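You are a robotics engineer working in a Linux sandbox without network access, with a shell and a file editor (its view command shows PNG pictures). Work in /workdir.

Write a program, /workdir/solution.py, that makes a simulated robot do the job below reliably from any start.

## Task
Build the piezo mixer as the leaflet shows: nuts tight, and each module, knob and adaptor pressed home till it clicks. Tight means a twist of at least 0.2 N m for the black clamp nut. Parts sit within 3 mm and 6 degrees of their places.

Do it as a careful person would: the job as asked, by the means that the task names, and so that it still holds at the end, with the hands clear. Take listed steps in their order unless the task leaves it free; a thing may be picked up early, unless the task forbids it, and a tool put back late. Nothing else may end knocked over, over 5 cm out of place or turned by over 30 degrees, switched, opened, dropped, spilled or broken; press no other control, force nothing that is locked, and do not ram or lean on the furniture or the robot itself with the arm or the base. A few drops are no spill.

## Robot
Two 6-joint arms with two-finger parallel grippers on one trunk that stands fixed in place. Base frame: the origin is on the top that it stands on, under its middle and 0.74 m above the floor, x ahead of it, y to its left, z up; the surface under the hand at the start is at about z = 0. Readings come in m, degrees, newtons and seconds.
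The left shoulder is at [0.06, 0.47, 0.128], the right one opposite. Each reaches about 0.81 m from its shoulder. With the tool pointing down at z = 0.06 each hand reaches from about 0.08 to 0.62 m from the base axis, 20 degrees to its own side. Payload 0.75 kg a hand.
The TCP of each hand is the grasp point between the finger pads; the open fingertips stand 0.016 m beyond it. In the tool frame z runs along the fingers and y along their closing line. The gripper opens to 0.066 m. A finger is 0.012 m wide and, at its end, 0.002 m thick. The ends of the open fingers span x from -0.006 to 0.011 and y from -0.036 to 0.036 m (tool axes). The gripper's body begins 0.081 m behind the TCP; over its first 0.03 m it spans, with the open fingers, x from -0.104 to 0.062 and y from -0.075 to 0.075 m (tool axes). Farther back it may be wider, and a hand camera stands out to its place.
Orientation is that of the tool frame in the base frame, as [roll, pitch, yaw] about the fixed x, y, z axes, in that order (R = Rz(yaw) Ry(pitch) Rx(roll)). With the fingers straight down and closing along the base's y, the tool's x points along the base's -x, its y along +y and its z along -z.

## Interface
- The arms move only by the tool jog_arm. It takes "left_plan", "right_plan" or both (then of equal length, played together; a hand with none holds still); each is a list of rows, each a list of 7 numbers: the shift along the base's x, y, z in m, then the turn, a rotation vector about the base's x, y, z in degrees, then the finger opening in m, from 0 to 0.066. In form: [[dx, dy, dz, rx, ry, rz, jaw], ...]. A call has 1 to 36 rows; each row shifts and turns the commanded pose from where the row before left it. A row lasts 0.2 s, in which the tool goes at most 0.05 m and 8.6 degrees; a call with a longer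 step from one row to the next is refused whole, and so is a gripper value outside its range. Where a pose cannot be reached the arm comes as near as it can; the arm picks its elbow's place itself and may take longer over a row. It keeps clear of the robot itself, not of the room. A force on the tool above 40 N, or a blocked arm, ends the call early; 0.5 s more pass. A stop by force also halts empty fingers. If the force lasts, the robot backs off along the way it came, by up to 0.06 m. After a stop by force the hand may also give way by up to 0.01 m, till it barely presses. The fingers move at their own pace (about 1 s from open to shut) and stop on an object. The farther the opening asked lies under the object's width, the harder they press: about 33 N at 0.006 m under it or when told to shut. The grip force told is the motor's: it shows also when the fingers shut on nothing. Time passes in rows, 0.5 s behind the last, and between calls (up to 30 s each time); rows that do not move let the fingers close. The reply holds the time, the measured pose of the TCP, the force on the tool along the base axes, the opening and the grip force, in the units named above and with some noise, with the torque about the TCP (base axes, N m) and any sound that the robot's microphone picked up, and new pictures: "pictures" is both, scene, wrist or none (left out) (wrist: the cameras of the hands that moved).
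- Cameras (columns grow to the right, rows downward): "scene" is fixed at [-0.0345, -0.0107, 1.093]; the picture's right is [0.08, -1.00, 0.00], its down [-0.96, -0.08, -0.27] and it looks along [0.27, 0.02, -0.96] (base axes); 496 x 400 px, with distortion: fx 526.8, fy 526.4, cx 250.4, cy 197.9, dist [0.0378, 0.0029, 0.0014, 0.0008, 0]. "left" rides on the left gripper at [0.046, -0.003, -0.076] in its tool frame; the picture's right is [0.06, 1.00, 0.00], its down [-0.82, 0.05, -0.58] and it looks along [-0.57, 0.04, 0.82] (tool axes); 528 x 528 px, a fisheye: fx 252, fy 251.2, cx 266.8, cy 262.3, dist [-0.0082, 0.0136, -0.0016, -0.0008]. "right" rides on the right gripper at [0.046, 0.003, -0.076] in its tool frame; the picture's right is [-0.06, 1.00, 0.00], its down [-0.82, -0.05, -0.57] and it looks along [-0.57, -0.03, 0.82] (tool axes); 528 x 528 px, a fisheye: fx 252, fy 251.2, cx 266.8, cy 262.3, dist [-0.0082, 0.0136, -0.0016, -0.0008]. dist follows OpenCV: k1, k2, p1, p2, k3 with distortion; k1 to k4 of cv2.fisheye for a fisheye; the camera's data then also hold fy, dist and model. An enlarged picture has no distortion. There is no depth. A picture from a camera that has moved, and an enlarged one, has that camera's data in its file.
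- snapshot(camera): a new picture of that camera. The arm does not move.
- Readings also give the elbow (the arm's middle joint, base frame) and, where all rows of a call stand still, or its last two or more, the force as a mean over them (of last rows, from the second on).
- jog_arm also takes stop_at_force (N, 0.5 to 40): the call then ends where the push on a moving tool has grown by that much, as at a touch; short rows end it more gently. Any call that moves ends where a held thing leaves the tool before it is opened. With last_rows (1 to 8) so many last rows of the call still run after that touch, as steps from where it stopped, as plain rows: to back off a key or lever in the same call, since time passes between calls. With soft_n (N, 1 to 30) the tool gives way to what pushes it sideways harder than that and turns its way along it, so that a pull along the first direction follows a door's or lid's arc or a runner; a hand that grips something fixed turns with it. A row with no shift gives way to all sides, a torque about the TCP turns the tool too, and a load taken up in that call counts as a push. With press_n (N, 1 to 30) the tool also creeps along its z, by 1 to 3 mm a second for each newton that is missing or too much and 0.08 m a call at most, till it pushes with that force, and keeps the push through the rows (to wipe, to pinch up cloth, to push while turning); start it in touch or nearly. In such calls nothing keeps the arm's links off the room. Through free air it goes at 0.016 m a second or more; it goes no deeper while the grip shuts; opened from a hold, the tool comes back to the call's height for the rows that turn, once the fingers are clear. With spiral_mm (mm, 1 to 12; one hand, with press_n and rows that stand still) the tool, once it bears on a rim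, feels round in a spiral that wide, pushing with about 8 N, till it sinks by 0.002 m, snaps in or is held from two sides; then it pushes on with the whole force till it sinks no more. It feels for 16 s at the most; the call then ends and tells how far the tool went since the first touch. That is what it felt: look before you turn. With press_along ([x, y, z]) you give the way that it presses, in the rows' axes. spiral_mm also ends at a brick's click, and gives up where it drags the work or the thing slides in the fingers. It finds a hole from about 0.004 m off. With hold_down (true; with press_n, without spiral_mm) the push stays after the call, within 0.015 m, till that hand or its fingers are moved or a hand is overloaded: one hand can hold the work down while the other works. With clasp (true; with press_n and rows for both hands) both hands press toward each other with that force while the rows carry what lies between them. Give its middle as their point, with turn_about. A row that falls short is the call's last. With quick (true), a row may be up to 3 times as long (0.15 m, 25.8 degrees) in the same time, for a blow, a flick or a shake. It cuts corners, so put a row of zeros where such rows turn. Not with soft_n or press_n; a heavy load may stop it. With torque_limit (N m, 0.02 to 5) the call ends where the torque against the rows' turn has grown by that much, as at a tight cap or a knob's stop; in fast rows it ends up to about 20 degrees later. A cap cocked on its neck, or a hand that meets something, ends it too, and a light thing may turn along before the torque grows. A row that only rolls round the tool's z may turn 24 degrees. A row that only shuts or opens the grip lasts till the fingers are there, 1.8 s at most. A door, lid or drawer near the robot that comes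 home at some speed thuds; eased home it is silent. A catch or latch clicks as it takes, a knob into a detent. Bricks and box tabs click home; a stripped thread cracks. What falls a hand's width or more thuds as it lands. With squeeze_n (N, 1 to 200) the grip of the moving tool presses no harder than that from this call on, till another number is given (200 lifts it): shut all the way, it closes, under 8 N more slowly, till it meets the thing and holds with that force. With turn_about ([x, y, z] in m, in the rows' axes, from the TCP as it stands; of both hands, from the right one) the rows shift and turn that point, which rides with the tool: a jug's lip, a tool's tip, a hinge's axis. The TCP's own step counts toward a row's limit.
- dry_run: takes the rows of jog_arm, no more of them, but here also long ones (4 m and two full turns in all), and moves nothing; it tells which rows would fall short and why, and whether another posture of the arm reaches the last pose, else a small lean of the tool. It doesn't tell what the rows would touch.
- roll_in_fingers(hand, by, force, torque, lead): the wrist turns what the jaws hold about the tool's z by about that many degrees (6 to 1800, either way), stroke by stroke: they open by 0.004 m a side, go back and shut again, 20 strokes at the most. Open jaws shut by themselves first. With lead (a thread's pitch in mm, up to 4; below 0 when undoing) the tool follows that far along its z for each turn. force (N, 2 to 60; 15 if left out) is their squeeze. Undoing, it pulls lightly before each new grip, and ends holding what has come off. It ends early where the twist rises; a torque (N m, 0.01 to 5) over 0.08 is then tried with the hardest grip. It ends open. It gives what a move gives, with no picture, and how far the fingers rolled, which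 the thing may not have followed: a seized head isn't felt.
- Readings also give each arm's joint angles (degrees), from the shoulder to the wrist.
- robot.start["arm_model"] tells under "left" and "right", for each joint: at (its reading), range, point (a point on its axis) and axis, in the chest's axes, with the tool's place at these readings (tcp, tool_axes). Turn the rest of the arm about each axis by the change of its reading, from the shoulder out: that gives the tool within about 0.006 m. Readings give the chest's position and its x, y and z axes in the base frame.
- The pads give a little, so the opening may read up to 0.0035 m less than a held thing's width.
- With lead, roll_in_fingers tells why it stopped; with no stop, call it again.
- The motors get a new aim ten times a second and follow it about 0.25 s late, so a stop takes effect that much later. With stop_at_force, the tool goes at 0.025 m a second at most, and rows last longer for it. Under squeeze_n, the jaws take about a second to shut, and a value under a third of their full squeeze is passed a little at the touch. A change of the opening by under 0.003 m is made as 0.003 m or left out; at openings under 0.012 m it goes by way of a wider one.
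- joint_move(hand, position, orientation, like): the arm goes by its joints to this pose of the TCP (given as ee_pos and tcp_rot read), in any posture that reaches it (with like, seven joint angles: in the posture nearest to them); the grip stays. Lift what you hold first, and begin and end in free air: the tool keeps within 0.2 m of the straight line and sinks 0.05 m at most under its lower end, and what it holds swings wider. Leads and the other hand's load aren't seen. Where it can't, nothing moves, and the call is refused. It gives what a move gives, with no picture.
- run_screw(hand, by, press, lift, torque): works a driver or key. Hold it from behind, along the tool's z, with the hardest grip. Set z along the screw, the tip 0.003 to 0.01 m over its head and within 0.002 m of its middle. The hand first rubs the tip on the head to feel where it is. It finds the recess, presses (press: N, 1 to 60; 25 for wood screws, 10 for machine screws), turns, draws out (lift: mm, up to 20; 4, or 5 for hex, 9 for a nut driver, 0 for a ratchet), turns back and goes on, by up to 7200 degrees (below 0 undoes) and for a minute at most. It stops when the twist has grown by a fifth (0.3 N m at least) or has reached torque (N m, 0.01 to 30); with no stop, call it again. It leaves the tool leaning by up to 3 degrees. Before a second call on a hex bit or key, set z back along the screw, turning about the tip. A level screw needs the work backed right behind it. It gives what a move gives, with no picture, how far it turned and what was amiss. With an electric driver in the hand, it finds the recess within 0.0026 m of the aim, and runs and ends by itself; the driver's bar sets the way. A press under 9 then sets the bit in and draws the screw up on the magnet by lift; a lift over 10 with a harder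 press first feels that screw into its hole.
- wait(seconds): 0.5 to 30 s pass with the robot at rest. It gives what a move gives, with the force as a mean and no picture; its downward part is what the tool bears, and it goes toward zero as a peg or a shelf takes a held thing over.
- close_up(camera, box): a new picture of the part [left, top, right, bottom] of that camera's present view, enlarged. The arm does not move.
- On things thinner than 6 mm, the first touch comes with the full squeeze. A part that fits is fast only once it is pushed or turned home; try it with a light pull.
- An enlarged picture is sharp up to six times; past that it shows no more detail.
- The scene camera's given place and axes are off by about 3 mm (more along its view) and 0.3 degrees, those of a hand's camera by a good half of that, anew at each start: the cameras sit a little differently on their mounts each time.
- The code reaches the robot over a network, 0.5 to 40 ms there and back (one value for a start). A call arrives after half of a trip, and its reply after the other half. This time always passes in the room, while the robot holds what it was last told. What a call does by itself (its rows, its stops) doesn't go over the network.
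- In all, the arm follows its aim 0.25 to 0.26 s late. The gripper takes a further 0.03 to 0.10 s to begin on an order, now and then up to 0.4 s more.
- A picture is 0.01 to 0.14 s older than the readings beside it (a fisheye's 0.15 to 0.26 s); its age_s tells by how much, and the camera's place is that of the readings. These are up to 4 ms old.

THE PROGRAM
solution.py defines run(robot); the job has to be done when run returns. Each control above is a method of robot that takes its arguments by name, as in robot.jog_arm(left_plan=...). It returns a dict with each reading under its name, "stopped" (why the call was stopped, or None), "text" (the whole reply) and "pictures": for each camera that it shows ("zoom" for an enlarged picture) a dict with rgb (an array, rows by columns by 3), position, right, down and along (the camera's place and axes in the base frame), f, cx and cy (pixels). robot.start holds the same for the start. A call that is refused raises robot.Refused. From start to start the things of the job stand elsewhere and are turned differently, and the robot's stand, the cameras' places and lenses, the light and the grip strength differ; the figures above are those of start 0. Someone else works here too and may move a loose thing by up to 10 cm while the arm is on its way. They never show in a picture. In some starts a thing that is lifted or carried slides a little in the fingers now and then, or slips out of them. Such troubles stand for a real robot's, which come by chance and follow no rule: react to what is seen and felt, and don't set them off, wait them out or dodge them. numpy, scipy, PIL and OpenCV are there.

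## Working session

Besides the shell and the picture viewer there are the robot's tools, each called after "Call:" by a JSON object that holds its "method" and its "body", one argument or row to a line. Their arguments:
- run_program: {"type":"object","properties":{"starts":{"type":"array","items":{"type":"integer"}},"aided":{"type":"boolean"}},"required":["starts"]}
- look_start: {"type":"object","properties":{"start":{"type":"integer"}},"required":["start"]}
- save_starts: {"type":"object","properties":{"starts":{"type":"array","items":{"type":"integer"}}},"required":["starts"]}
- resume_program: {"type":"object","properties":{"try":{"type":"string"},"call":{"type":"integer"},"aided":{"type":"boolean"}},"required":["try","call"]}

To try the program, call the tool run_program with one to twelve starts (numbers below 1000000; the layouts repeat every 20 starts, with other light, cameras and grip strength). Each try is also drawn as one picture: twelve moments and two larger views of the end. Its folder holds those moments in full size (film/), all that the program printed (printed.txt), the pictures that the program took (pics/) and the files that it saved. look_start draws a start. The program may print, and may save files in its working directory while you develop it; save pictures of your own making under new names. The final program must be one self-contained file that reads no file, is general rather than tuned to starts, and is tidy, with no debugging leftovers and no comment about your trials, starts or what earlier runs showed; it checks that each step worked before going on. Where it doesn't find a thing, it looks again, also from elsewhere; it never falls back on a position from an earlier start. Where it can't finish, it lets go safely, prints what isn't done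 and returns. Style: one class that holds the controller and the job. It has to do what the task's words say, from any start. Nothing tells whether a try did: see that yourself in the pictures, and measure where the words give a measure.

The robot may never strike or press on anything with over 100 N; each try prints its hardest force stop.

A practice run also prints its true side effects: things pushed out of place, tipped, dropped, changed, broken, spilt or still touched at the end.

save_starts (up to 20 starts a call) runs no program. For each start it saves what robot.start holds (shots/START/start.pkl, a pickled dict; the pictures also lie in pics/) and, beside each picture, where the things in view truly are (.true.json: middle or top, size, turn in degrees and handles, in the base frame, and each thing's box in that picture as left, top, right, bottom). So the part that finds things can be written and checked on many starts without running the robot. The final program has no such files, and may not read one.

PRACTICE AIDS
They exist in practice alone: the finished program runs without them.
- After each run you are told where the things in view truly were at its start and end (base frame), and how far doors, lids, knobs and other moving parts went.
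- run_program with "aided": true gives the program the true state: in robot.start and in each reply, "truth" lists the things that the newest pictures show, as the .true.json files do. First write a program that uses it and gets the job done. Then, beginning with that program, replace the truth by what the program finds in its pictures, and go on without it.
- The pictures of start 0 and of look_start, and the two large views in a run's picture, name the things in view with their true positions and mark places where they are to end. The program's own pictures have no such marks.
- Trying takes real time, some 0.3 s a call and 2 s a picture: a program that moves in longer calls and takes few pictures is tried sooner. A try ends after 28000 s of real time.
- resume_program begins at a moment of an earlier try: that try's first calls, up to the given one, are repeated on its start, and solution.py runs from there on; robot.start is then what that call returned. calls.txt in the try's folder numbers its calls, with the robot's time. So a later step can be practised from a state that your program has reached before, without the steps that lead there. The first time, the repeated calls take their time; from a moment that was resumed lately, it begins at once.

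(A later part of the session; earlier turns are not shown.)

```bash
cd /workdir; cat src/geo.py
```

```text
import itertools
from types import SimpleNamespace

import cv2
import numpy as np
from scipy.optimize import least_squares
from scipy.spatial.transform import Rotation

# ---------------------------------------------------------------- poses
# Lengths are in mm and angles in degrees; a pose is a 4 x 4 matrix.

X, Y, Z = np.eye(3)


def unit(v):
    return v / np.maximum(np.linalg.norm(v, axis=-1, keepdims=True), 1e-12)


def pose(at=(0, 0, 0), turn=(0, 0, 0)):
    """The pose at a point, turned by a rotation vector or a rotation matrix."""
    result = np.eye(4)
    turn = np.asarray(turn, float)
    result[:3, :3] = turn if turn.ndim == 2 else cv2.Rodrigues(np.radians(turn))[0]
    result[:3, 3] = at
    return result


def inverse(frame):
    return pose(-frame[:3, :3].T @ frame[:3, 3], frame[:3, :3].T)


def carry(frame, points):
    return np.asarray(points, float) @ frame[:3, :3].T + frame[:3, 3]


def shifted(frame, by):
    return pose(frame[:3, 3] + by, frame[:3, :3])


def turn_of(frame):
    return Rotation.from_matrix(frame[:3, :3]).as_rotvec(degrees=True)


def offset(start, end):
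    """Shift and turn from one pose to another, in the axes of the first."""
    step = inverse(start) @ end
    return np.r_[step[:3, 3], turn_of(step)]


def angle_between(a, b):
    return np.degrees(np.arccos(np.clip(unit(a) @ unit(b), -1, 1)))


def heading(v):
    return np.degrees(np.arctan2(v[1], v[0]))


def wrapped(angle):
    return (angle + 180) % 360 - 180


# ---------------------------------------------------------------- cameras

def view_of(picture):
    """A picture with its lens and its camera's pose as the robot reads it."""
    axes = np.column_stack([picture["right"], picture["down"], picture["along"]])
    u, _, vt = np.linalg.svd(axes)
    return SimpleNamespace(
        rgb=picture["rgb"],
        soft=cv2.GaussianBlur(picture["rgb"].astype(np.float32), (0, 0), 0.9),
        size=np.array(picture["rgb"].shape[1::-1]),
        focal=np.array([picture["f"], picture.get("fy", picture["f"])]),
        centre=np.array([picture["cx"], picture["cy"]]),
        lens=picture.get("model"),
        dist=picture.get("dist"),
        pose=pose(1000 * np.asarray(picture["position"]), u @ vt),
        ridges={})


def project(view, points):
    """Pixels of points given in the camera's frame."""
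    flat, depth = points[:, :2], points[:, 2:]
    if view.lens == "fisheye":
        radius = np.maximum(np.linalg.norm(flat, axis=1, keepdims=True), 1e-9)
        theta = np.arctan2(radius, depth)
        flat = flat / radius * theta * np.polyval([*view.dist[::-1], 1], np.minimum(theta, 1.3) ** 2)
    else:
        flat = flat / np.maximum(depth, 1e-3)
        if view.lens == "radial":
            k1, k2, p1, p2, k3 = view.dist
            x, y = np.clip(flat, -2, 2).T
            r2 = x * x + y * y
            flat = flat * np.polyval([k3, k2, k1, 1], r2)[:, None] + np.column_stack(
                [2 * p1 * x * y + p2 * (r2 + 2 * x * x), p1 * (r2 + 2 * y * y) + 2 * p2 * x * y])
    return flat * view.focal + view.centre


def rays(view, pixels):
    """Unit directions, in the camera's frame, of pixels."""
    aim = np.asarray(pixels, float).reshape(-1, 2)
    flat = (aim - view.centre) / view.focal
    for _ in range(4 if view.lens else 1):
        if view.lens == "fisheye":
            theta = np.linalg.norm(flat, axis=1, keepdims=True)
            result = np.hstack([flat * np.sinc(theta / np.pi), np.cos(theta)])
        else:
            result = unit(np.column_stack([flat, np.ones(len(flat))]))
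        flat = flat + (aim - project(view, result)) / view.focal
    return result


def in_picture(view, pixels, margin=4):
    inside = np.all((pixels > margin) & (pixels < view.size - 1 - margin), axis=1)
    if view.lens == "fisheye":
        inside &= np.linalg.norm((pixels - view.centre) / view.focal, axis=1) < 1.04
    return inside


def sample(image, pixels):
    """Interpolated values of an image at an array of pixels."""
    grid = pixels.reshape(len(pixels), -1, 2).astype(np.float32)
    values = cv2.remap(image, grid, None, cv2.INTER_LINEAR, borderMode=cv2.BORDER_REPLICATE)
    return values.reshape(pixels.shape[:-1] + image.shape[2:])


# ---------------------------------------------------------------- shapes

def line_points(a, b, step):
    a, b = np.array(a, float), np.array(b, float)
    count = max(1, round(np.linalg.norm(b - a) / step))
    return np.hstack([a + np.outer((np.arange(count) + 0.5) / count, b - a), np.tile(unit(b - a), (count, 1))])


def frame_points(x0, x1, y0, y1, z, step):
    corners = [(x0, y0, z), (x1, y0, z), (x1, y1, z), (x0, y1, z)]
    return np.vstack([line_points(corners[i - 1], corners[i], step) for i in range(4)])


def ring_points(x, y, radius, z, step):
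    angles = np.linspace(0, 2 * np.pi, max(10, round(2 * np.pi * radius / step)), endpoint=False)
    c, s, zero = np.cos(angles), np.sin(angles), np.zeros(len(angles))
    return np.column_stack([x + radius * c, y + radius * s, z + zero, -s, c, zero])


def shape(step, boxes=(), rods=(), frames=(), rings=()):
    """A solid of boxes (x0, x1, y0, y1, z0, z1) and upright rods (x, y, radius, z0, z1).

    Its edges, and the frames and rings drawn on it, are sampled as points with tangents.
    """
    edges = [frame_points(*frame, step) for frame in frames] + [ring_points(*ring, step) for ring in rings]
    for x0, x1, y0, y1, z0, z1 in boxes:
        edges += [frame_points(x0, x1, y0, y1, z, step) for z in (z0, z1)]
        edges += [line_points((x, y, z0), (x, y, z1), step) for x in (x0, x1) for y in (y0, y1)]
    for x, y, radius, z0, z1 in rods:
        edges += [ring_points(x, y, radius, z, step) for z in (z0, z1)]
    edges = np.vstack(edges)
    low, high = edges[:, :3].min(axis=0), edges[:, :3].max(axis=0)
    return SimpleNamespace(step=step, boxes=np.array(boxes, float).reshape(-1, 3, 2), rods=rods, edges=edges,
                           low=low, high=high, middle=(low + high) / 2, radius=np.linalg.norm(high - low) / 2)


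def cast(solid, eye, directions, shrink=0.0):
    """For each piece of a shape and each ray from the eye: how many direction lengths away it is hit."""
    d = np.where(np.abs(directions) < 1e-9, 1e-9, directions)
    hits = []
    for box in solid.boxes:
        a, b = (box[:, 0] + shrink - eye) / d, (box[:, 1] - shrink - eye) / d
        near, far = np.minimum(a, b).max(axis=1), np.maximum(a, b).min(axis=1)
        hits.append(np.where((near < far) & (near > 0), near, np.inf))
    for x, y, radius, z0, z1 in solid.rods:
        away = eye[:2] - (x, y)
        square = (d[:, :2] ** 2).sum(axis=1)
        middle = -(d[:, :2] @ away) / square
        half = np.sqrt(np.maximum(middle ** 2 - (away @ away - (radius - shrink) ** 2) / square, 0))
        a, b = (z0 + shrink - eye[2]) / d[:, 2], (z1 - shrink - eye[2]) / d[:, 2]
        near, far = np.maximum(middle - half, np.minimum(a, b)), np.minimum(middle + half, np.maximum(a, b))
        hits.append(np.where((near < far) & (near > 0), near, np.inf))
    return np.array(hits)


def covered(others, points, shrink=0.0):
    """Which points of the camera's frame lie behind one of the (shape, pose in that frame) pairs."""
    result = np.zeros(len(points), bool)
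    for solid, frame in others:
        back = inverse(frame)
        result |= cast(solid, back[:3, 3], points @ back[:3, :3].T, shrink).min(axis=0) < 1
    return result


def visible_edges(view, solid, frame, others=()):
    """The edge samples that the camera sees of a shape whose pose in the camera's frame is given."""
    eye = inverse(frame)[:3, 3]
    edges = [solid.edges]
    for x, y, radius, z0, z1 in solid.rods:
        away = eye[:2] - (x, y)
        if np.linalg.norm(away) > 1.2 * radius:
            spread = np.arccos(radius / np.linalg.norm(away))
            for angle in np.arctan2(away[1], away[0]) + np.array([-spread, spread]):
                foot = (x + radius * np.cos(angle), y + radius * np.sin(angle))
                edges.append(line_points((*foot, z0), (*foot, z1), solid.step))
    edges = np.vstack(edges)
    edges = edges[in_picture(view, project(view, carry(frame, edges[:, :3])))]
    edges = edges[cast(solid, eye, edges[:, :3] - eye, 0.03).min(axis=0) > 1]
    return edges[~covered(others, carry(frame, edges[:, :3]), -1.0)]


def edge_pixels(view, frame, edges):
    """Pixels and image normals of edge samples."""
    pixels = project(view, carry(frame, edges[:, :3]))
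    along = unit(project(view, carry(frame, edges[:, :3] + 0.1 * edges[:, 3:])) - pixels)
    return pixels, along[:, ::-1] * (1, -1)


# ---------------------------------------------------------------- fitting shapes to pictures

def find_edges(view, pixels, normals, reach):
    """How far along each normal the picture's edge lies, and how clear it is (0 to 1)."""
    steps = np.arange(-np.ceil(reach) - 2, np.ceil(reach) + 3)
    line = pixels[:, None] + steps[:, None] * normals[:, None]
    along = 1.5 * normals[:, None, ::-1] * (1, -1)
    profile = (sample(view.soft, line) + sample(view.soft, line + along) + sample(view.soft, line - along)) / 3
    slope = np.linalg.norm(profile[:, 2:] - profile[:, :-2], axis=2) / 2
    before, here, after = slope[:, :-2], slope[:, 1:-1], slope[:, 2:]
    steps = steps[2:-2]
    clear = np.where((here >= before) & (here > after), here ** 2 / (here ** 2 + 16), 0)
    pick = np.arange(len(pixels)), np.argmax(
        clear * (here + 1) ** 0.2 * np.exp(-0.8 * (steps / reach) ** 2), axis=1)
    bend = np.minimum(before[pick] - 2 * here[pick] + after[pick], -1e-6)
    return steps[pick[1]] + np.clip((before[pick] - after[pick]) / (2 * bend), -0.5, 0.5), clear[pick]


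def fit_edges(sights, solid, start, spread, reaches=(10, 7, 5, 3.5, 2.5, 2), anchor=None):
    """Move a shape until its edges lie on those in the pictures.

    sights are (view, camera pose, things in the way) and start is the shape's pose, all in one frame.
    spread tells how far the result may be from the anchor, by shift and turn in the shape's own axes.
    The result holds the pose, the share of the visible edges that were found, and their number.
    """
    frame, anchor = start, start if anchor is None else anchor
    stiffness = np.diag(1 / np.asarray(spread, float) ** 2)
    result = SimpleNamespace(pose=start, share=0.0, count=0, sure=stiffness)
    for reach in reaches:
        slopes, gaps, clears = [], [], []
        for view, camera, others in sights:
            back = inverse(camera)
            local = back @ frame
            edges = visible_edges(view, solid, local, [(s, back @ f) for s, f in others])
            if len(edges) < 4:
                continue
            pixels, normals = edge_pixels(view, local, edges)
            gap, clear = find_edges(view, pixels, normals, reach)
            pull = np.column_stack([((project(view, carry(local, edges[:, :3] + 0.01 * axis)) - pixels)
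                                     * normals).sum(axis=1) / 0.01 for axis in (X, Y, Z)])
            slopes.append(np.hstack([pull, np.radians(np.cross(edges[:, :3], pull))]))
            gaps.append(gap)
            clears.append(clear)
        if not slopes:
            return SimpleNamespace(pose=start, share=0.0, count=0, sure=stiffness)
        slope, gap, clear = np.vstack(slopes), np.concatenate(gaps), np.concatenate(clears)
        drawn = offset(frame, anchor)
        step = np.zeros(6)
        for scale in np.maximum(reach * np.array([0.8, 0.4, 0.25, 0.2]), 0.6):
            weight = clear / (1 + ((gap - slope @ step) / scale) ** 2) ** 2 / (2 * scale) ** 2
            sure = slope.T @ (weight[:, None] * slope) + stiffness
            step = np.linalg.solve(sure, slope.T @ (weight * gap) + stiffness @ drawn)
        frame = frame @ pose(step[:3], step[3:])
        found = np.minimum(2 * clear, 1) * np.exp(-0.5 * (gap - slope @ step) ** 2)
        result = SimpleNamespace(pose=frame, share=found.mean(), count=found.sum(), sure=sure)
    return result


def ridge_maps(view, shrink):
    """How clearly an edge runs through each pixel of the shrunken picture, for eight directions."""
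    if shrink not in view.ridges:
        small = cv2.resize(view.soft, None, fx=1 / shrink, fy=1 / shrink, interpolation=cv2.INTER_AREA)
        gx, gy = (cv2.Sobel(small, cv2.CV_32F, *order, scale=1 / 8) for order in ((1, 0), (0, 1)))
        xx, xy, yy = (gx * gx).sum(axis=2), (gx * gy).sum(axis=2), (gy * gy).sum(axis=2)
        maps = []
        for angle in np.arange(8) * np.pi / 4:
            lead = np.maximum((xx - yy) * np.float32(np.cos(angle)) + xy * np.float32(2 * np.sin(angle)), 0)
            maps.append(cv2.GaussianBlur(lead / (xx + yy + 25), (0, 0), 0.8))
        view.ridges[shrink] = np.array(maps)
    return view.ridges[shrink]


def slide_edges(view, solid, frame, others, reach, shrink, keep=3):
    """The best few (score, pose) found by sliding a shape's outline over the picture by up to reach pixels."""
    edges = visible_edges(view, solid, frame, others)
    if len(edges) < 6:
        return []
    edges = edges[::1 + len(edges) // 400]
    pixels, normals = edge_pixels(view, frame, edges)
    span = int(np.ceil(reach / shrink))
    maps = np.pad(ridge_maps(view, shrink), ((0, 0), (span, span + 1), (span, span + 1)))
    cells = np.round((pixels + 0.5) / shrink - 0.5).astype(int)
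    bins = np.round(np.arctan2(normals[:, 1], normals[:, 0]) / (np.pi / 8)).astype(int) % 8
    score = np.zeros((2 * span + 1, 2 * span + 1), np.float32)
    for (u, v), direction in zip(cells, bins):
        score += maps[direction, v:v + 2 * span + 1, u:u + 2 * span + 1]
    rows, columns = np.nonzero(score == cv2.dilate(score, np.ones((5, 5))))
    middle = pixels.mean(axis=0)
    found = []
    for i in np.argsort(-score[rows, columns])[:keep]:
        before, after = rays(view, [middle, middle + shrink * (np.array([columns[i], rows[i]]) - span)])
        pivot = carry(frame, edges[:, :3]).mean(axis=0)
        moved = pose(turn=unit(np.cross(before, after)) * angle_between(before, after))
        found.append((score[rows[i], columns[i]] / len(edges), shifted(frame, carry(moved, pivot) - pivot)))
    return found
```

```bash
cd /workdir; cat src/arm.py src/ctl.py dbg.py
```

```text
from geo import *
#--
# ---------------------------------------------------------------- arms

FRICTION = np.array([0.12, 0.75, 0.36, 0.16, 0.2, 0.14])  # how far each joint trails its command
FINEST = np.array([0.02, 0.04, 0.03, 0.04, 0.04, 0.08])   # joint steps too small to be worth asking for
OPEN = 66.0


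def read_pose(reply, side):
    turn = Rotation.from_euler("xyz", reply[side + "_tcp_rot"], degrees=True).as_matrix()
    return pose(1000 * np.array(reply[side + "_ee_pos"]), turn)


def arm_of(start, side):
    """The build and the state of one arm."""
    model = start["arm_model"][side]
    points = 1000 * np.array(model["point"])
    upper, ranges = points[3] - points[1], np.delete(np.array(model["range"]), 2, axis=0)
    lens = view_of(start["pictures"][side])
    read = read_pose(start, side)
    out = np.cross(model["axis"][1], Z)
    return SimpleNamespace(
        side=side, sign=1 if side == "left" else -1,
        shoulder=points[1] + 1000 * np.array(start["chest position"]),
        lengths=np.linalg.norm([upper, points[5] - points[3], 1000 * np.array(model["tcp"]) - points[5]], axis=1),
        crook=np.degrees(np.arctan2(upper @ out, upper[2])) - model["at"][1],
        low=np.maximum(ranges[:, 0] + 6, [-180, -180, 20, -120, 18, -180]), high=ranges[:, 1] - 6,
        lens=lens, mount=inverse(read) @ lens.pose,
        read=read, aim=read, sag=(np.zeros(3), np.eye(3)), jaw=OPEN, gap=OPEN,
        force=np.zeros(3), fixes=[], held=None, grip=None)


def links(arm, q):
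    """The frames at the shoulder, the elbow, the wrist and the TCP for joint angles q."""
    shoulder = pose(arm.shoulder, q[0] * Z)
    elbow = shoulder @ pose(turn=(q[1] + arm.crook) * Y) @ pose(arm.lengths[0] * Z, (q[2] - arm.crook) * Y)
    wrist = elbow @ pose(arm.lengths[1] * Z, q[3] * Z)
    return shoulder, elbow, wrist, wrist @ pose(turn=q[4] * Y) @ pose(arm.lengths[2] * Z, q[5] * Z)


def joints(arm, tool):
    """Joint angles for a pose of the TCP; beyond its reach the arm is taken as stretched."""
    upper, fore, hand = arm.lengths
    wrist = tool[:3, 3] - hand * tool[:3, 2] - arm.shoulder
    bend = np.arccos(np.clip((wrist @ wrist - upper ** 2 - fore ** 2) / (2 * upper * fore), -1, 1))
    lean = (np.arctan2(np.hypot(*wrist[:2]), wrist[2])
            - np.arctan2(fore * np.sin(bend), upper + fore * np.cos(bend)))
    lean, bend = np.degrees([lean, bend])
    rest = (pose(turn=heading(wrist) * Z) @ pose(turn=(lean + bend) * Y))[:3, :3].T @ tool[:3, :3]
    return np.array([heading(wrist), lean - arm.crook, bend + arm.crook,
                     heading(rest[:, 2]), angle_between(rest[:, 2], Z), heading(rest[2, :2] * (-1, 1))])


def slack(arm, tool):
    """How far, in degrees, the joints stay inside their working range at a pose; negative if out of it."""
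    q = joints(arm, tool)
    return min((q - arm.low).min(), (arm.high - q).min())


def hand_pose(at, yaw=0.0, lean=0.0):
    """Fingers down at a point. At yaw 0 they close along y; lean turns them about their closing line."""
    return pose(at, yaw * Z) @ pose(turn=(180 + lean) * Y)


def between(start, end, count):
    turn = turn_of(inverse(start) @ end)
    return [pose(start[:3, 3] + t * (end[:3, 3] - start[:3, 3]), (start @ pose(turn=t * turn))[:3, :3])
            for t in np.arange(1, count + 1) / count]
from arm import *
#--
class Control:
    def __init__(self, robot):
        self.robot = robot
        self.arms = {side: arm_of(robot.start, side) for side in ("left", "right")}
        self.scene = view_of(robot.start["pictures"]["scene"])

    # ------------------------------------------------------------ moving

    def call(self, control, **arguments):
        reply = getattr(self.robot, control)(**arguments)
        for side, arm in self.arms.items():
            if side + "_ee_pos" in reply:
                arm.read = read_pose(reply, side)
                arm.gap = 1000 * reply[side + "_finger_gap"]
                arm.force = np.array(reply[side + "_force"])
        return reply

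    def command_for(self, arm, read):
        """The command under which the soft arm rests at a given reading."""
        return pose(read[:3, 3] + arm.sag[0], read[:3, :3] @ arm.sag[1])

    def send(self, arm, aims, **options):
        """Run the commanded pose through a list of poses, one row each."""
        for first in range(0, len(aims), 36):
            rows = []
            for aim in aims[first:first + 36]:
                turn = turn_of(aim @ inverse(arm.aim))
                rows.append([*((aim[:3, 3] - arm.aim[:3, 3]) / 1000).tolist(), *turn.tolist(), arm.jaw / 1000])
                arm.aim = aim
            reply = self.call("jog_arm", **{arm.side + "_plan": rows}, **options)
            if reply["stopped"] or "out of reach" in reply["text"]:
                arm.aim = self.command_for(arm, arm.read)
                break
        return reply

    def follow(self, arm, path, hold=1, **options):
        """Lead the joint readings along a path, making up for the joints' friction."""
        path = np.vstack([joints(arm, arm.read), path])
        steps = np.diff(path, axis=0)
        leads = FRICTION * np.clip(steps * len(steps) / FINEST, -1, 1) ** 3
        wanted = [path[0] + leads[0], *(path[1:] + leads), *[path[-1] + leads[-1]] * hold, path[-1]]
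        reply = self.send(arm, [self.command_for(arm, links(arm, q)[3]) for q in wanted], **options)
        arm.sag = arm.aim[:3, 3] - arm.read[:3, 3], arm.read[:3, :3].T @ arm.aim[:3, :3]
        return reply

    def glide(self, arm, read, pace=12.0, **options):
        """Move straight to a reading."""
        way = offset(arm.read, read)
        count = int(max(np.linalg.norm(way[:3]) / pace, np.linalg.norm(way[3:]) / 5)) + 1
        return self.follow(arm, [joints(arm, p) for p in between(arm.read, read, count)], **options)

    def swing(self, arm, read):
        start, end = joints(arm, arm.read), joints(arm, read)
        count = int((np.abs(end - start) * (2, 2, 1.5, 1, 1, 1)).sum() / 6.5) + 1
        return self.follow(arm, np.linspace(start, end, count + 1)[1:])

    def set_jaw(self, arm, opening, **options):
        arm.jaw = float(np.clip(opening, 0, OPEN))
        return self.send(arm, [arm.aim], **options)

    # ------------------------------------------------------------ pictures

    def picture(self, arm, points=None, margin=1.15):
        """An enlarged picture around points (read frame), from a hand's camera or the scene camera."""
        lens = arm.lens if arm else self.scene
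        camera = arm.read @ arm.mount if arm else lens.pose
        pixels = project(lens, carry(inverse(camera), points))
        low, high = np.clip([pixels.min(axis=0), pixels.max(axis=0)], 0, lens.size)
        half = np.minimum(lens.size / 2 * max(1 / 6, (margin * (high - low) / lens.size).max()), lens.size / 2)
        middle = np.clip((low + high) / 2, half, lens.size - half)
        box = np.round(np.r_[middle - half, middle + half]).astype(int).tolist()
        return view_of(self.call("close_up", camera=arm.side if arm else "scene", box=box)["pictures"]["zoom"])
import sys; sys.path.insert(0,'/workdir/src')
from geo import *
import pickle
np.set_printoptions(precision=2,suppress=True,linewidth=200)
def draw(view,solid,local,others=(),im=None,col=(255,0,255)):
    if im is None: im=view.rgb.copy()
    e=visible_edges(view,solid,local,others)
    if len(e):
        for p in project(view,carry(local,e[:,:3])): cv2.circle(im,tuple(int(round(x*16)) for x in p),16,col,-1,cv2.LINE_AA,4)
    return im
def mont(a,n=4,scale=1.0,fn='/workdir/tmp/m.png',size=528):
    b=[]
    for i,z in enumerate(a):
        im=np.zeros((size,size,3),np.uint8); z=z[:size,:size]; im[:z.shape[0],:z.shape[1]]=z; cv2.putText(im,str(i),(5,20),0,0.7,(255,0,255),2); b.append(im)
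    while len(b)%n: b.append(b[0]*0)
    m=np.vstack([np.hstack(b[i:i+n]) for i in range(0,len(b),n)])
    cv2.imwrite(fn,cv2.resize(m,None,fx=scale,fy=scale,interpolation=cv2.INTER_AREA)[...,::-1])
def tcp(r,h): return pose(1000*np.array(r[h+'_ee_pos']),Rotation.from_euler('xyz',r[h+'_tcp_rot'],degrees=True).as_matrix())
def calib(make,P,free,obs,reaches=(5,4,3,2,2),spread=[20]*3+[8]*3):
    """obs: list of (views, local pose). Gauss-Newton on dims with poses eliminated."""
    P=dict(P); obs=[[o[0] if isinstance(o[0],list) else [o[0]],o[1]] for o in obs]
    for reach in reaches:
        S=make(P); H=np.zeros((len(free),)*2); g=np.zeros(len(free)); tot=[]
        Sd=[make({**P,k:P[k]+1e-4}) for k in free]
        for o in obs:
            f=fit_edges([(v,np.eye(4),()) for v in o[0]],S,o[1],spread,reaches=(reach,reach*.7)); o[1]=f.pose; loc=f.pose
            def alle(s):
                eye=inverse(loc)[:3,3]; edges=[s.edges]
                for x,y,radius,z0,z1 in s.rods:
                    away=eye[:2]-(x,y); sp=np.arccos(min(1,radius/np.linalg.norm(away)))
                    for a in np.arctan2(away[1],away[0])+np.array([-sp,sp]):
                        foot=(x+radius*np.cos(a),y+radius*np.sin(a)); edges.append(line_points((*foot,z0),(*foot,z1),s.step))
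                return np.vstack(edges)
            e=alle(S); eye=inverse(loc)[:3,3]; JP=[];JD=[];G=[];C=[]
            for v in o[0]:
                ok=in_picture(v,project(v,carry(loc,e[:,:3])))&(cast(S,eye,e[:,:3]-eye,0.03).min(axis=0)>1)
                px,n=edge_pixels(v,loc,e[ok]); gap,cl=find_edges(v,px,n,reach)
                pull=np.column_stack([((project(v,carry(loc,e[ok,:3]+0.01*a))-px)*n).sum(1)/0.01 for a in (X,Y,Z)])
                JP.append(np.hstack([pull,np.radians(np.cross(e[ok,:3],pull))])); cols=[]
                for s in Sd:
                    e2=alle(s); cols.append((pull*(e2-e)[ok,:3]).sum(1)/1e-4 if e2.shape==e.shape else np.zeros(ok.sum()))
                JD.append(np.column_stack(cols)); G.append(gap); C.append(cl)
            Jp,Jd,gap,cl=np.vstack(JP),np.vstack(JD),np.concatenate(G),np.concatenate(C)
            w=cl/(1+(gap/max(0.8,reach*.4))**2)**2
            A=Jp.T@(w[:,None]*Jp)+1e-3*np.eye(6); B=Jp.T@(w[:,None]*Jd)
            H+=Jd.T@(w[:,None]*Jd)-B.T@np.linalg.solve(A,B); g+=Jd.T@(w*gap)-B.T@np.linalg.solve(A,Jp.T@(w*gap)); tot.append(f.share)
        d=np.linalg.solve(H+np.eye(len(free))*1,g)
        for k,x in zip(free,d): P[k]+=x
    print({k:round(float(P[k]),2) for k in P},np.round(tot,2))
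    return P,obs
def search(v,S,W,reach=100,shrink=4,yaws=(-5,0,5),dzs=(-8,0,8),views=None,spread=[20,20,20,8,8,8]):
    c=[]
    for yaw in yaws:
        for dz in dzs: c+=slide_edges(v,S,inverse(v.pose)@pose(W[:3,3]+[0,0,dz],(0,0,yaw))@pose(turn=W[:3,:3]),(),reach,shrink)
    c.sort(key=lambda x:-x[0])
    fs=[fit_edges([(v,np.eye(4),())],S,f,spread,reaches=(14,12,10,8,6,5,3.5,2.5,2)) for s,f in c[:8]]
    return max(fs,key=lambda f:f.count)
```

View /workdir/start0/pics/000_scene.png

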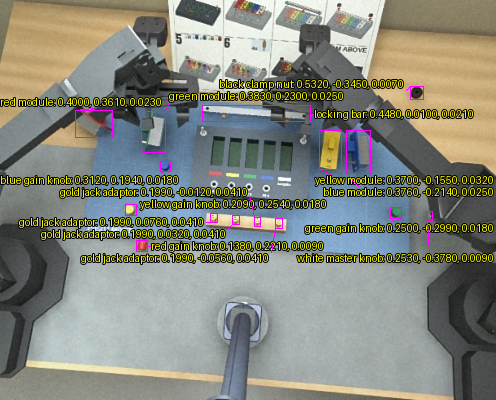

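```bash
cd /workdir; cat solution.py; ls tmp runs/008_start24 runs/008_start24/pics | head -120; cat tmp/c4.py; cat shots/4/pics/*scene*.true.json | head -80
```

```text
import sys; sys.path.insert(0,'/workdir/src')
from ctl import *
import pickle
def run(robot):
    c=Control(robot); L,R=c.arms['left'],c.arms['right']; log=[]
    c.swing(L,hand_pose((200,380,200),-40))
    T=hand_pose((330,-40,150)); c.swing(R,T)
    q=joints(R,R.aim)
    for j,step,n in((0,.05,14),(1,.15,18),(2,.1,16),(3,.08,12),(4,.08,12)):
        for s in [1]*n+[0]*3+[-1]*(2*n)+[0]*3+[1]*n:
            q=q.copy(); q[j]+=s*step; r=c.send(R,[links(R,q)[3]]); log.append((j,q,joints(R,R.read),R.read,r['t'],r['right_joint angles'],R.force))
    pickle.dump(log,open('log.pkl','wb'))
runs/008_start24:
calls.txt
film
film.png
log.pkl
pics
printed.txt
solution.py

runs/008_start24/pics:
000_left.json
000_left.png
000_right.json
000_right.png
000_scene.json
000_scene.png
129_zoom.json
129_zoom.png
134_zoom.json
134_zoom.png
139_zoom.json
139_zoom.png
145_zoom.json
145_zoom.png
146_zoom.json
146_zoom.png
150_zoom.json
150_zoom.png
151_zoom.json
151_zoom.png
157_zoom.json
157_zoom.png
158_zoom.json
158_zoom.png
165_zoom.json
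165_zoom.png
166_zoom.json
166_zoom.png
170_zoom.json
170_zoom.png
171_zoom.json
171_zoom.png
176_zoom.json
176_zoom.png
180_zoom.json
180_zoom.png
185_zoom.json
185_zoom.png
190_zoom.json
190_zoom.png
194_zoom.json
194_zoom.png
201_zoom.json
201_zoom.png
202_zoom.json
202_zoom.png
208_right.json
208_right.png
210_right.json
210_right.png
212_right.json
212_right.png
214_right.json
214_right.png
216_right.json
216_right.png
223_zoom.json
223_zoom.png
224_zoom.json
224_zoom.png
227_zoom.json
227_zoom.png
228_zoom.json
228_zoom.png

tmp:
c1.pkl
c1.py
c2.py
c3.py
c4.py
f1.py
f2.py
j.py
m.png
mont.py
mz.py
plot.py
scenes0.png
scenes1.png
tr.py
import sys; sys.path.insert(0,'/workdir')
from dbg import *
L=pickle.load(open('runs/008_start24/log.pkl','rb'))
def console(p):
    return shape(1.5,boxes=[(-p['L'],p['L'],-p['W'],p['W'],-p['H'],0)],
      frames=[(p['s0'],p['s1'],y-p['sw'],y+p['sw'],0) for y in 36*np.arange(-2,3)]+[(p['l0'],p['l1'],y-p['lw'],y+p['lw'],p['lz']) for y in 36*np.arange(-2,3)],
      rods=[(p['jx'],y,p['jr'],0,p['jh']) for y in 36*np.arange(-1,3)]+[(p['tx'],y,p['tr'],0,p['th']) for y in (-p['ty'],p['ty'])]+[(p['tx'],y,p['ur'],p['th'],p['uh']) for y in (-p['ty'],p['ty'])],
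      rings=[(p['jx'],y,p['ji'],p['jh']) for y in 36*np.arange(-1,3)]+[(p['tx'],y,p['vr'],p['vh']) for y in (-p['ty'],p['ty'])])
P=dict(L=75,W=122,H=34,s0=-12.6,s1=52.6,sw=12.6,l0=-34.3,l1=-26.9,lw=13.2,lz=0.3,jx=-54,jr=7,jh=2,ji=4.4,tx=56,ty=106,tr=7,th=3,ur=3,uh=33,vr=2,vh=34)
C=console(P); W=pose((322,-40,43)); obs=[]
for i in(4,6,8,10,12):
    v=L[i]['view']; f=search(v,C,W,60); obs.append(([v,L[i-1]['view']],f.pose)); T=L[i]['read']; true=W@inverse(f.pose)@inverse(v.pose)@T
    print(f.share,true[:3,3]-T[:3,3],offset(T,true)[3:])
P,obs=calib(console,P,list(P),obs,reaches=(20,15,15,12,10,10,8,8,6,6,5,4,4,3,3,2,2))
out=[draw(o[0][1],console(P),o[1]) for o in obs]
def rack(p):
    ys=44*np.arange(4)-66
    return shape(1.5,boxes=[(-p['L'],p['L'],-p['W'],p['W'],-p['H'],0)],rods=[(0,y,p['r'],0,p['h']) for y in ys]+[(0,y,p['n'],p['h'],p['t']) for y in ys],rings=[(0,y,p['i'],p['t']) for y in ys])
Q=dict(L=13,W=82,H=24,r=7,h=28,n=4,t=38,i=2)
obs=[]
for i in(0,1,2):
    v=L[i]['view']; f=search(v,rack(Q),pose((199,-40,33))); obs.append((v,f.pose))
Q,obs=calib(rack,Q,list(Q),obs,reaches=(20,15,15,12,10,10,8,8,6,6,5,4,4,3,3,2,2))
out+=[draw(o[0][0],rack(Q),o[1]) for o in obs]
mont(out,scale=0.85)
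{"time_s": 0.0, "things": [{"name": "locking bar", "centre": [0.448, -0.04, 0.021], "size": [0.236, 0.014, 0.012], "yaw": -90.0, "tilt": 0, "foot_top_z": [0.015, 0.027], "box": [214, 109, 293, 128]}, {"name": "red module", "centre": [0.427, 0.324, 0.016], "size": [0.034, 0.085, 0.045], "yaw": 80.0, "tilt": 78, "foot_top_z": [-0.005, 0.037], "box": [105, 134, 127, 171]}, {"name": "yellow module", "centre": [0.37, -0.205, 0.032], "size": [0.034, 0.085, 0.045], "yaw": -94.0, "tilt": 0, "foot_top_z": [0.009, 0.054], "box": [325, 117, 345, 146]}, {"name": "green module", "centre": [0.37, 0.195, 0.032], "size": [0.034, 0.085, 0.045], "yaw": -88.0, "tilt": 0, "foot_top_z": [0.009, 0.054], "box": [161, 143, 182, 180]}, {"name": "blue module", "centre": [0.371, -0.27, 0.032], "size": [0.034, 0.085, 0.045], "yaw": -90.0, "tilt": 0, "foot_top_z": [0.009, 0.054], "box": [354, 117, 373, 141]}, {"name": "white module", "centre": [0.37, 0.13, 0.032], "size": [0.034, 0.085, 0.045], "yaw": -86.0, "tilt": 0, "foot_top_z": [0.009, 0.054], "box": [187, 138, 210, 174]}, {"name": "red gain knob", "centre": [0.255, 0.356, 0.009], "size": [0.019, 0.019, 0.018], "yaw": 178.0, "tilt": 0, "foot_top_z": [0.0, 0.018], "box": [109, 220, 119, 229]}, {"name": "yellow gain knob", "centre": [0.31, 0.324, 0.009], "size": [0.019, 0.019, 0.018], "yaw": -54.0, "tilt": 0, "foot_top_z": [0.0, 0.018], "box": [120, 195, 130, 204]}, {"name": "green gain knob", "centre": [0.192, -0.232, 0.018], "size": [0.019, 0.019, 0.018], "yaw": -42.0, "tilt": 0, "foot_top_z": [0.009, 0.027], "box": [358, 194, 368, 203]}, {"name": "blue gain knob", "centre": [0.221, 0.262, 0.018], "size": [0.019, 0.019, 0.018], "yaw": 10.0, "tilt": 0, "foot_top_z": [0.009, 0.027], "box": [151, 225, 160, 234]}, {"name": "white master knob", "centre":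 [0.335, -0.313, 0.018], "size": [0.019, 0.019, 0.018], "yaw": 120.0, "tilt": 0, "foot_top_z": [0.009, 0.027], "box": [375, 131, 385, 141]}, {"name": "gold jack adaptor", "centre": [0.199, 0.026, 0.041], "size": [0.014, 0.014, 0.06], "yaw": -88.0, "tilt": 0, "foot_top_z": [0.011, 0.071], "box": [253, 212, 259, 219]}, {"name": "gold jack adaptor", "centre": [0.199, -0.018, 0.041], "size": [0.014, 0.014, 0.06], "yaw": -89.0, "tilt": 0, "foot_top_z": [0.011, 0.071], "box": [272, 208, 278, 215]}, {"name": "gold jack adaptor", "centre": [0.199, -0.062, 0.041], "size": [0.014, 0.014, 0.06], "yaw": -91.0, "tilt": 0, "foot_top_z": [0.011, 0.071], "box": [290, 204, 298, 212]}, {"name": "gold jack adaptor", "centre": [0.199, -0.106, 0.041], "size": [0.014, 0.014, 0.06], "yaw": -91.0, "tilt": 0, "foot_top_z": [0.011, 0.071], "box": [309, 200, 316, 208]}, {"name": "black clamp nut", "centre": [0.427, -0.344, 0.016], "size": [0.026, 0.026, 0.014], "yaw": 58.0, "tilt": 0, "foot_top_z": [0.009, 0.023]}]}
```

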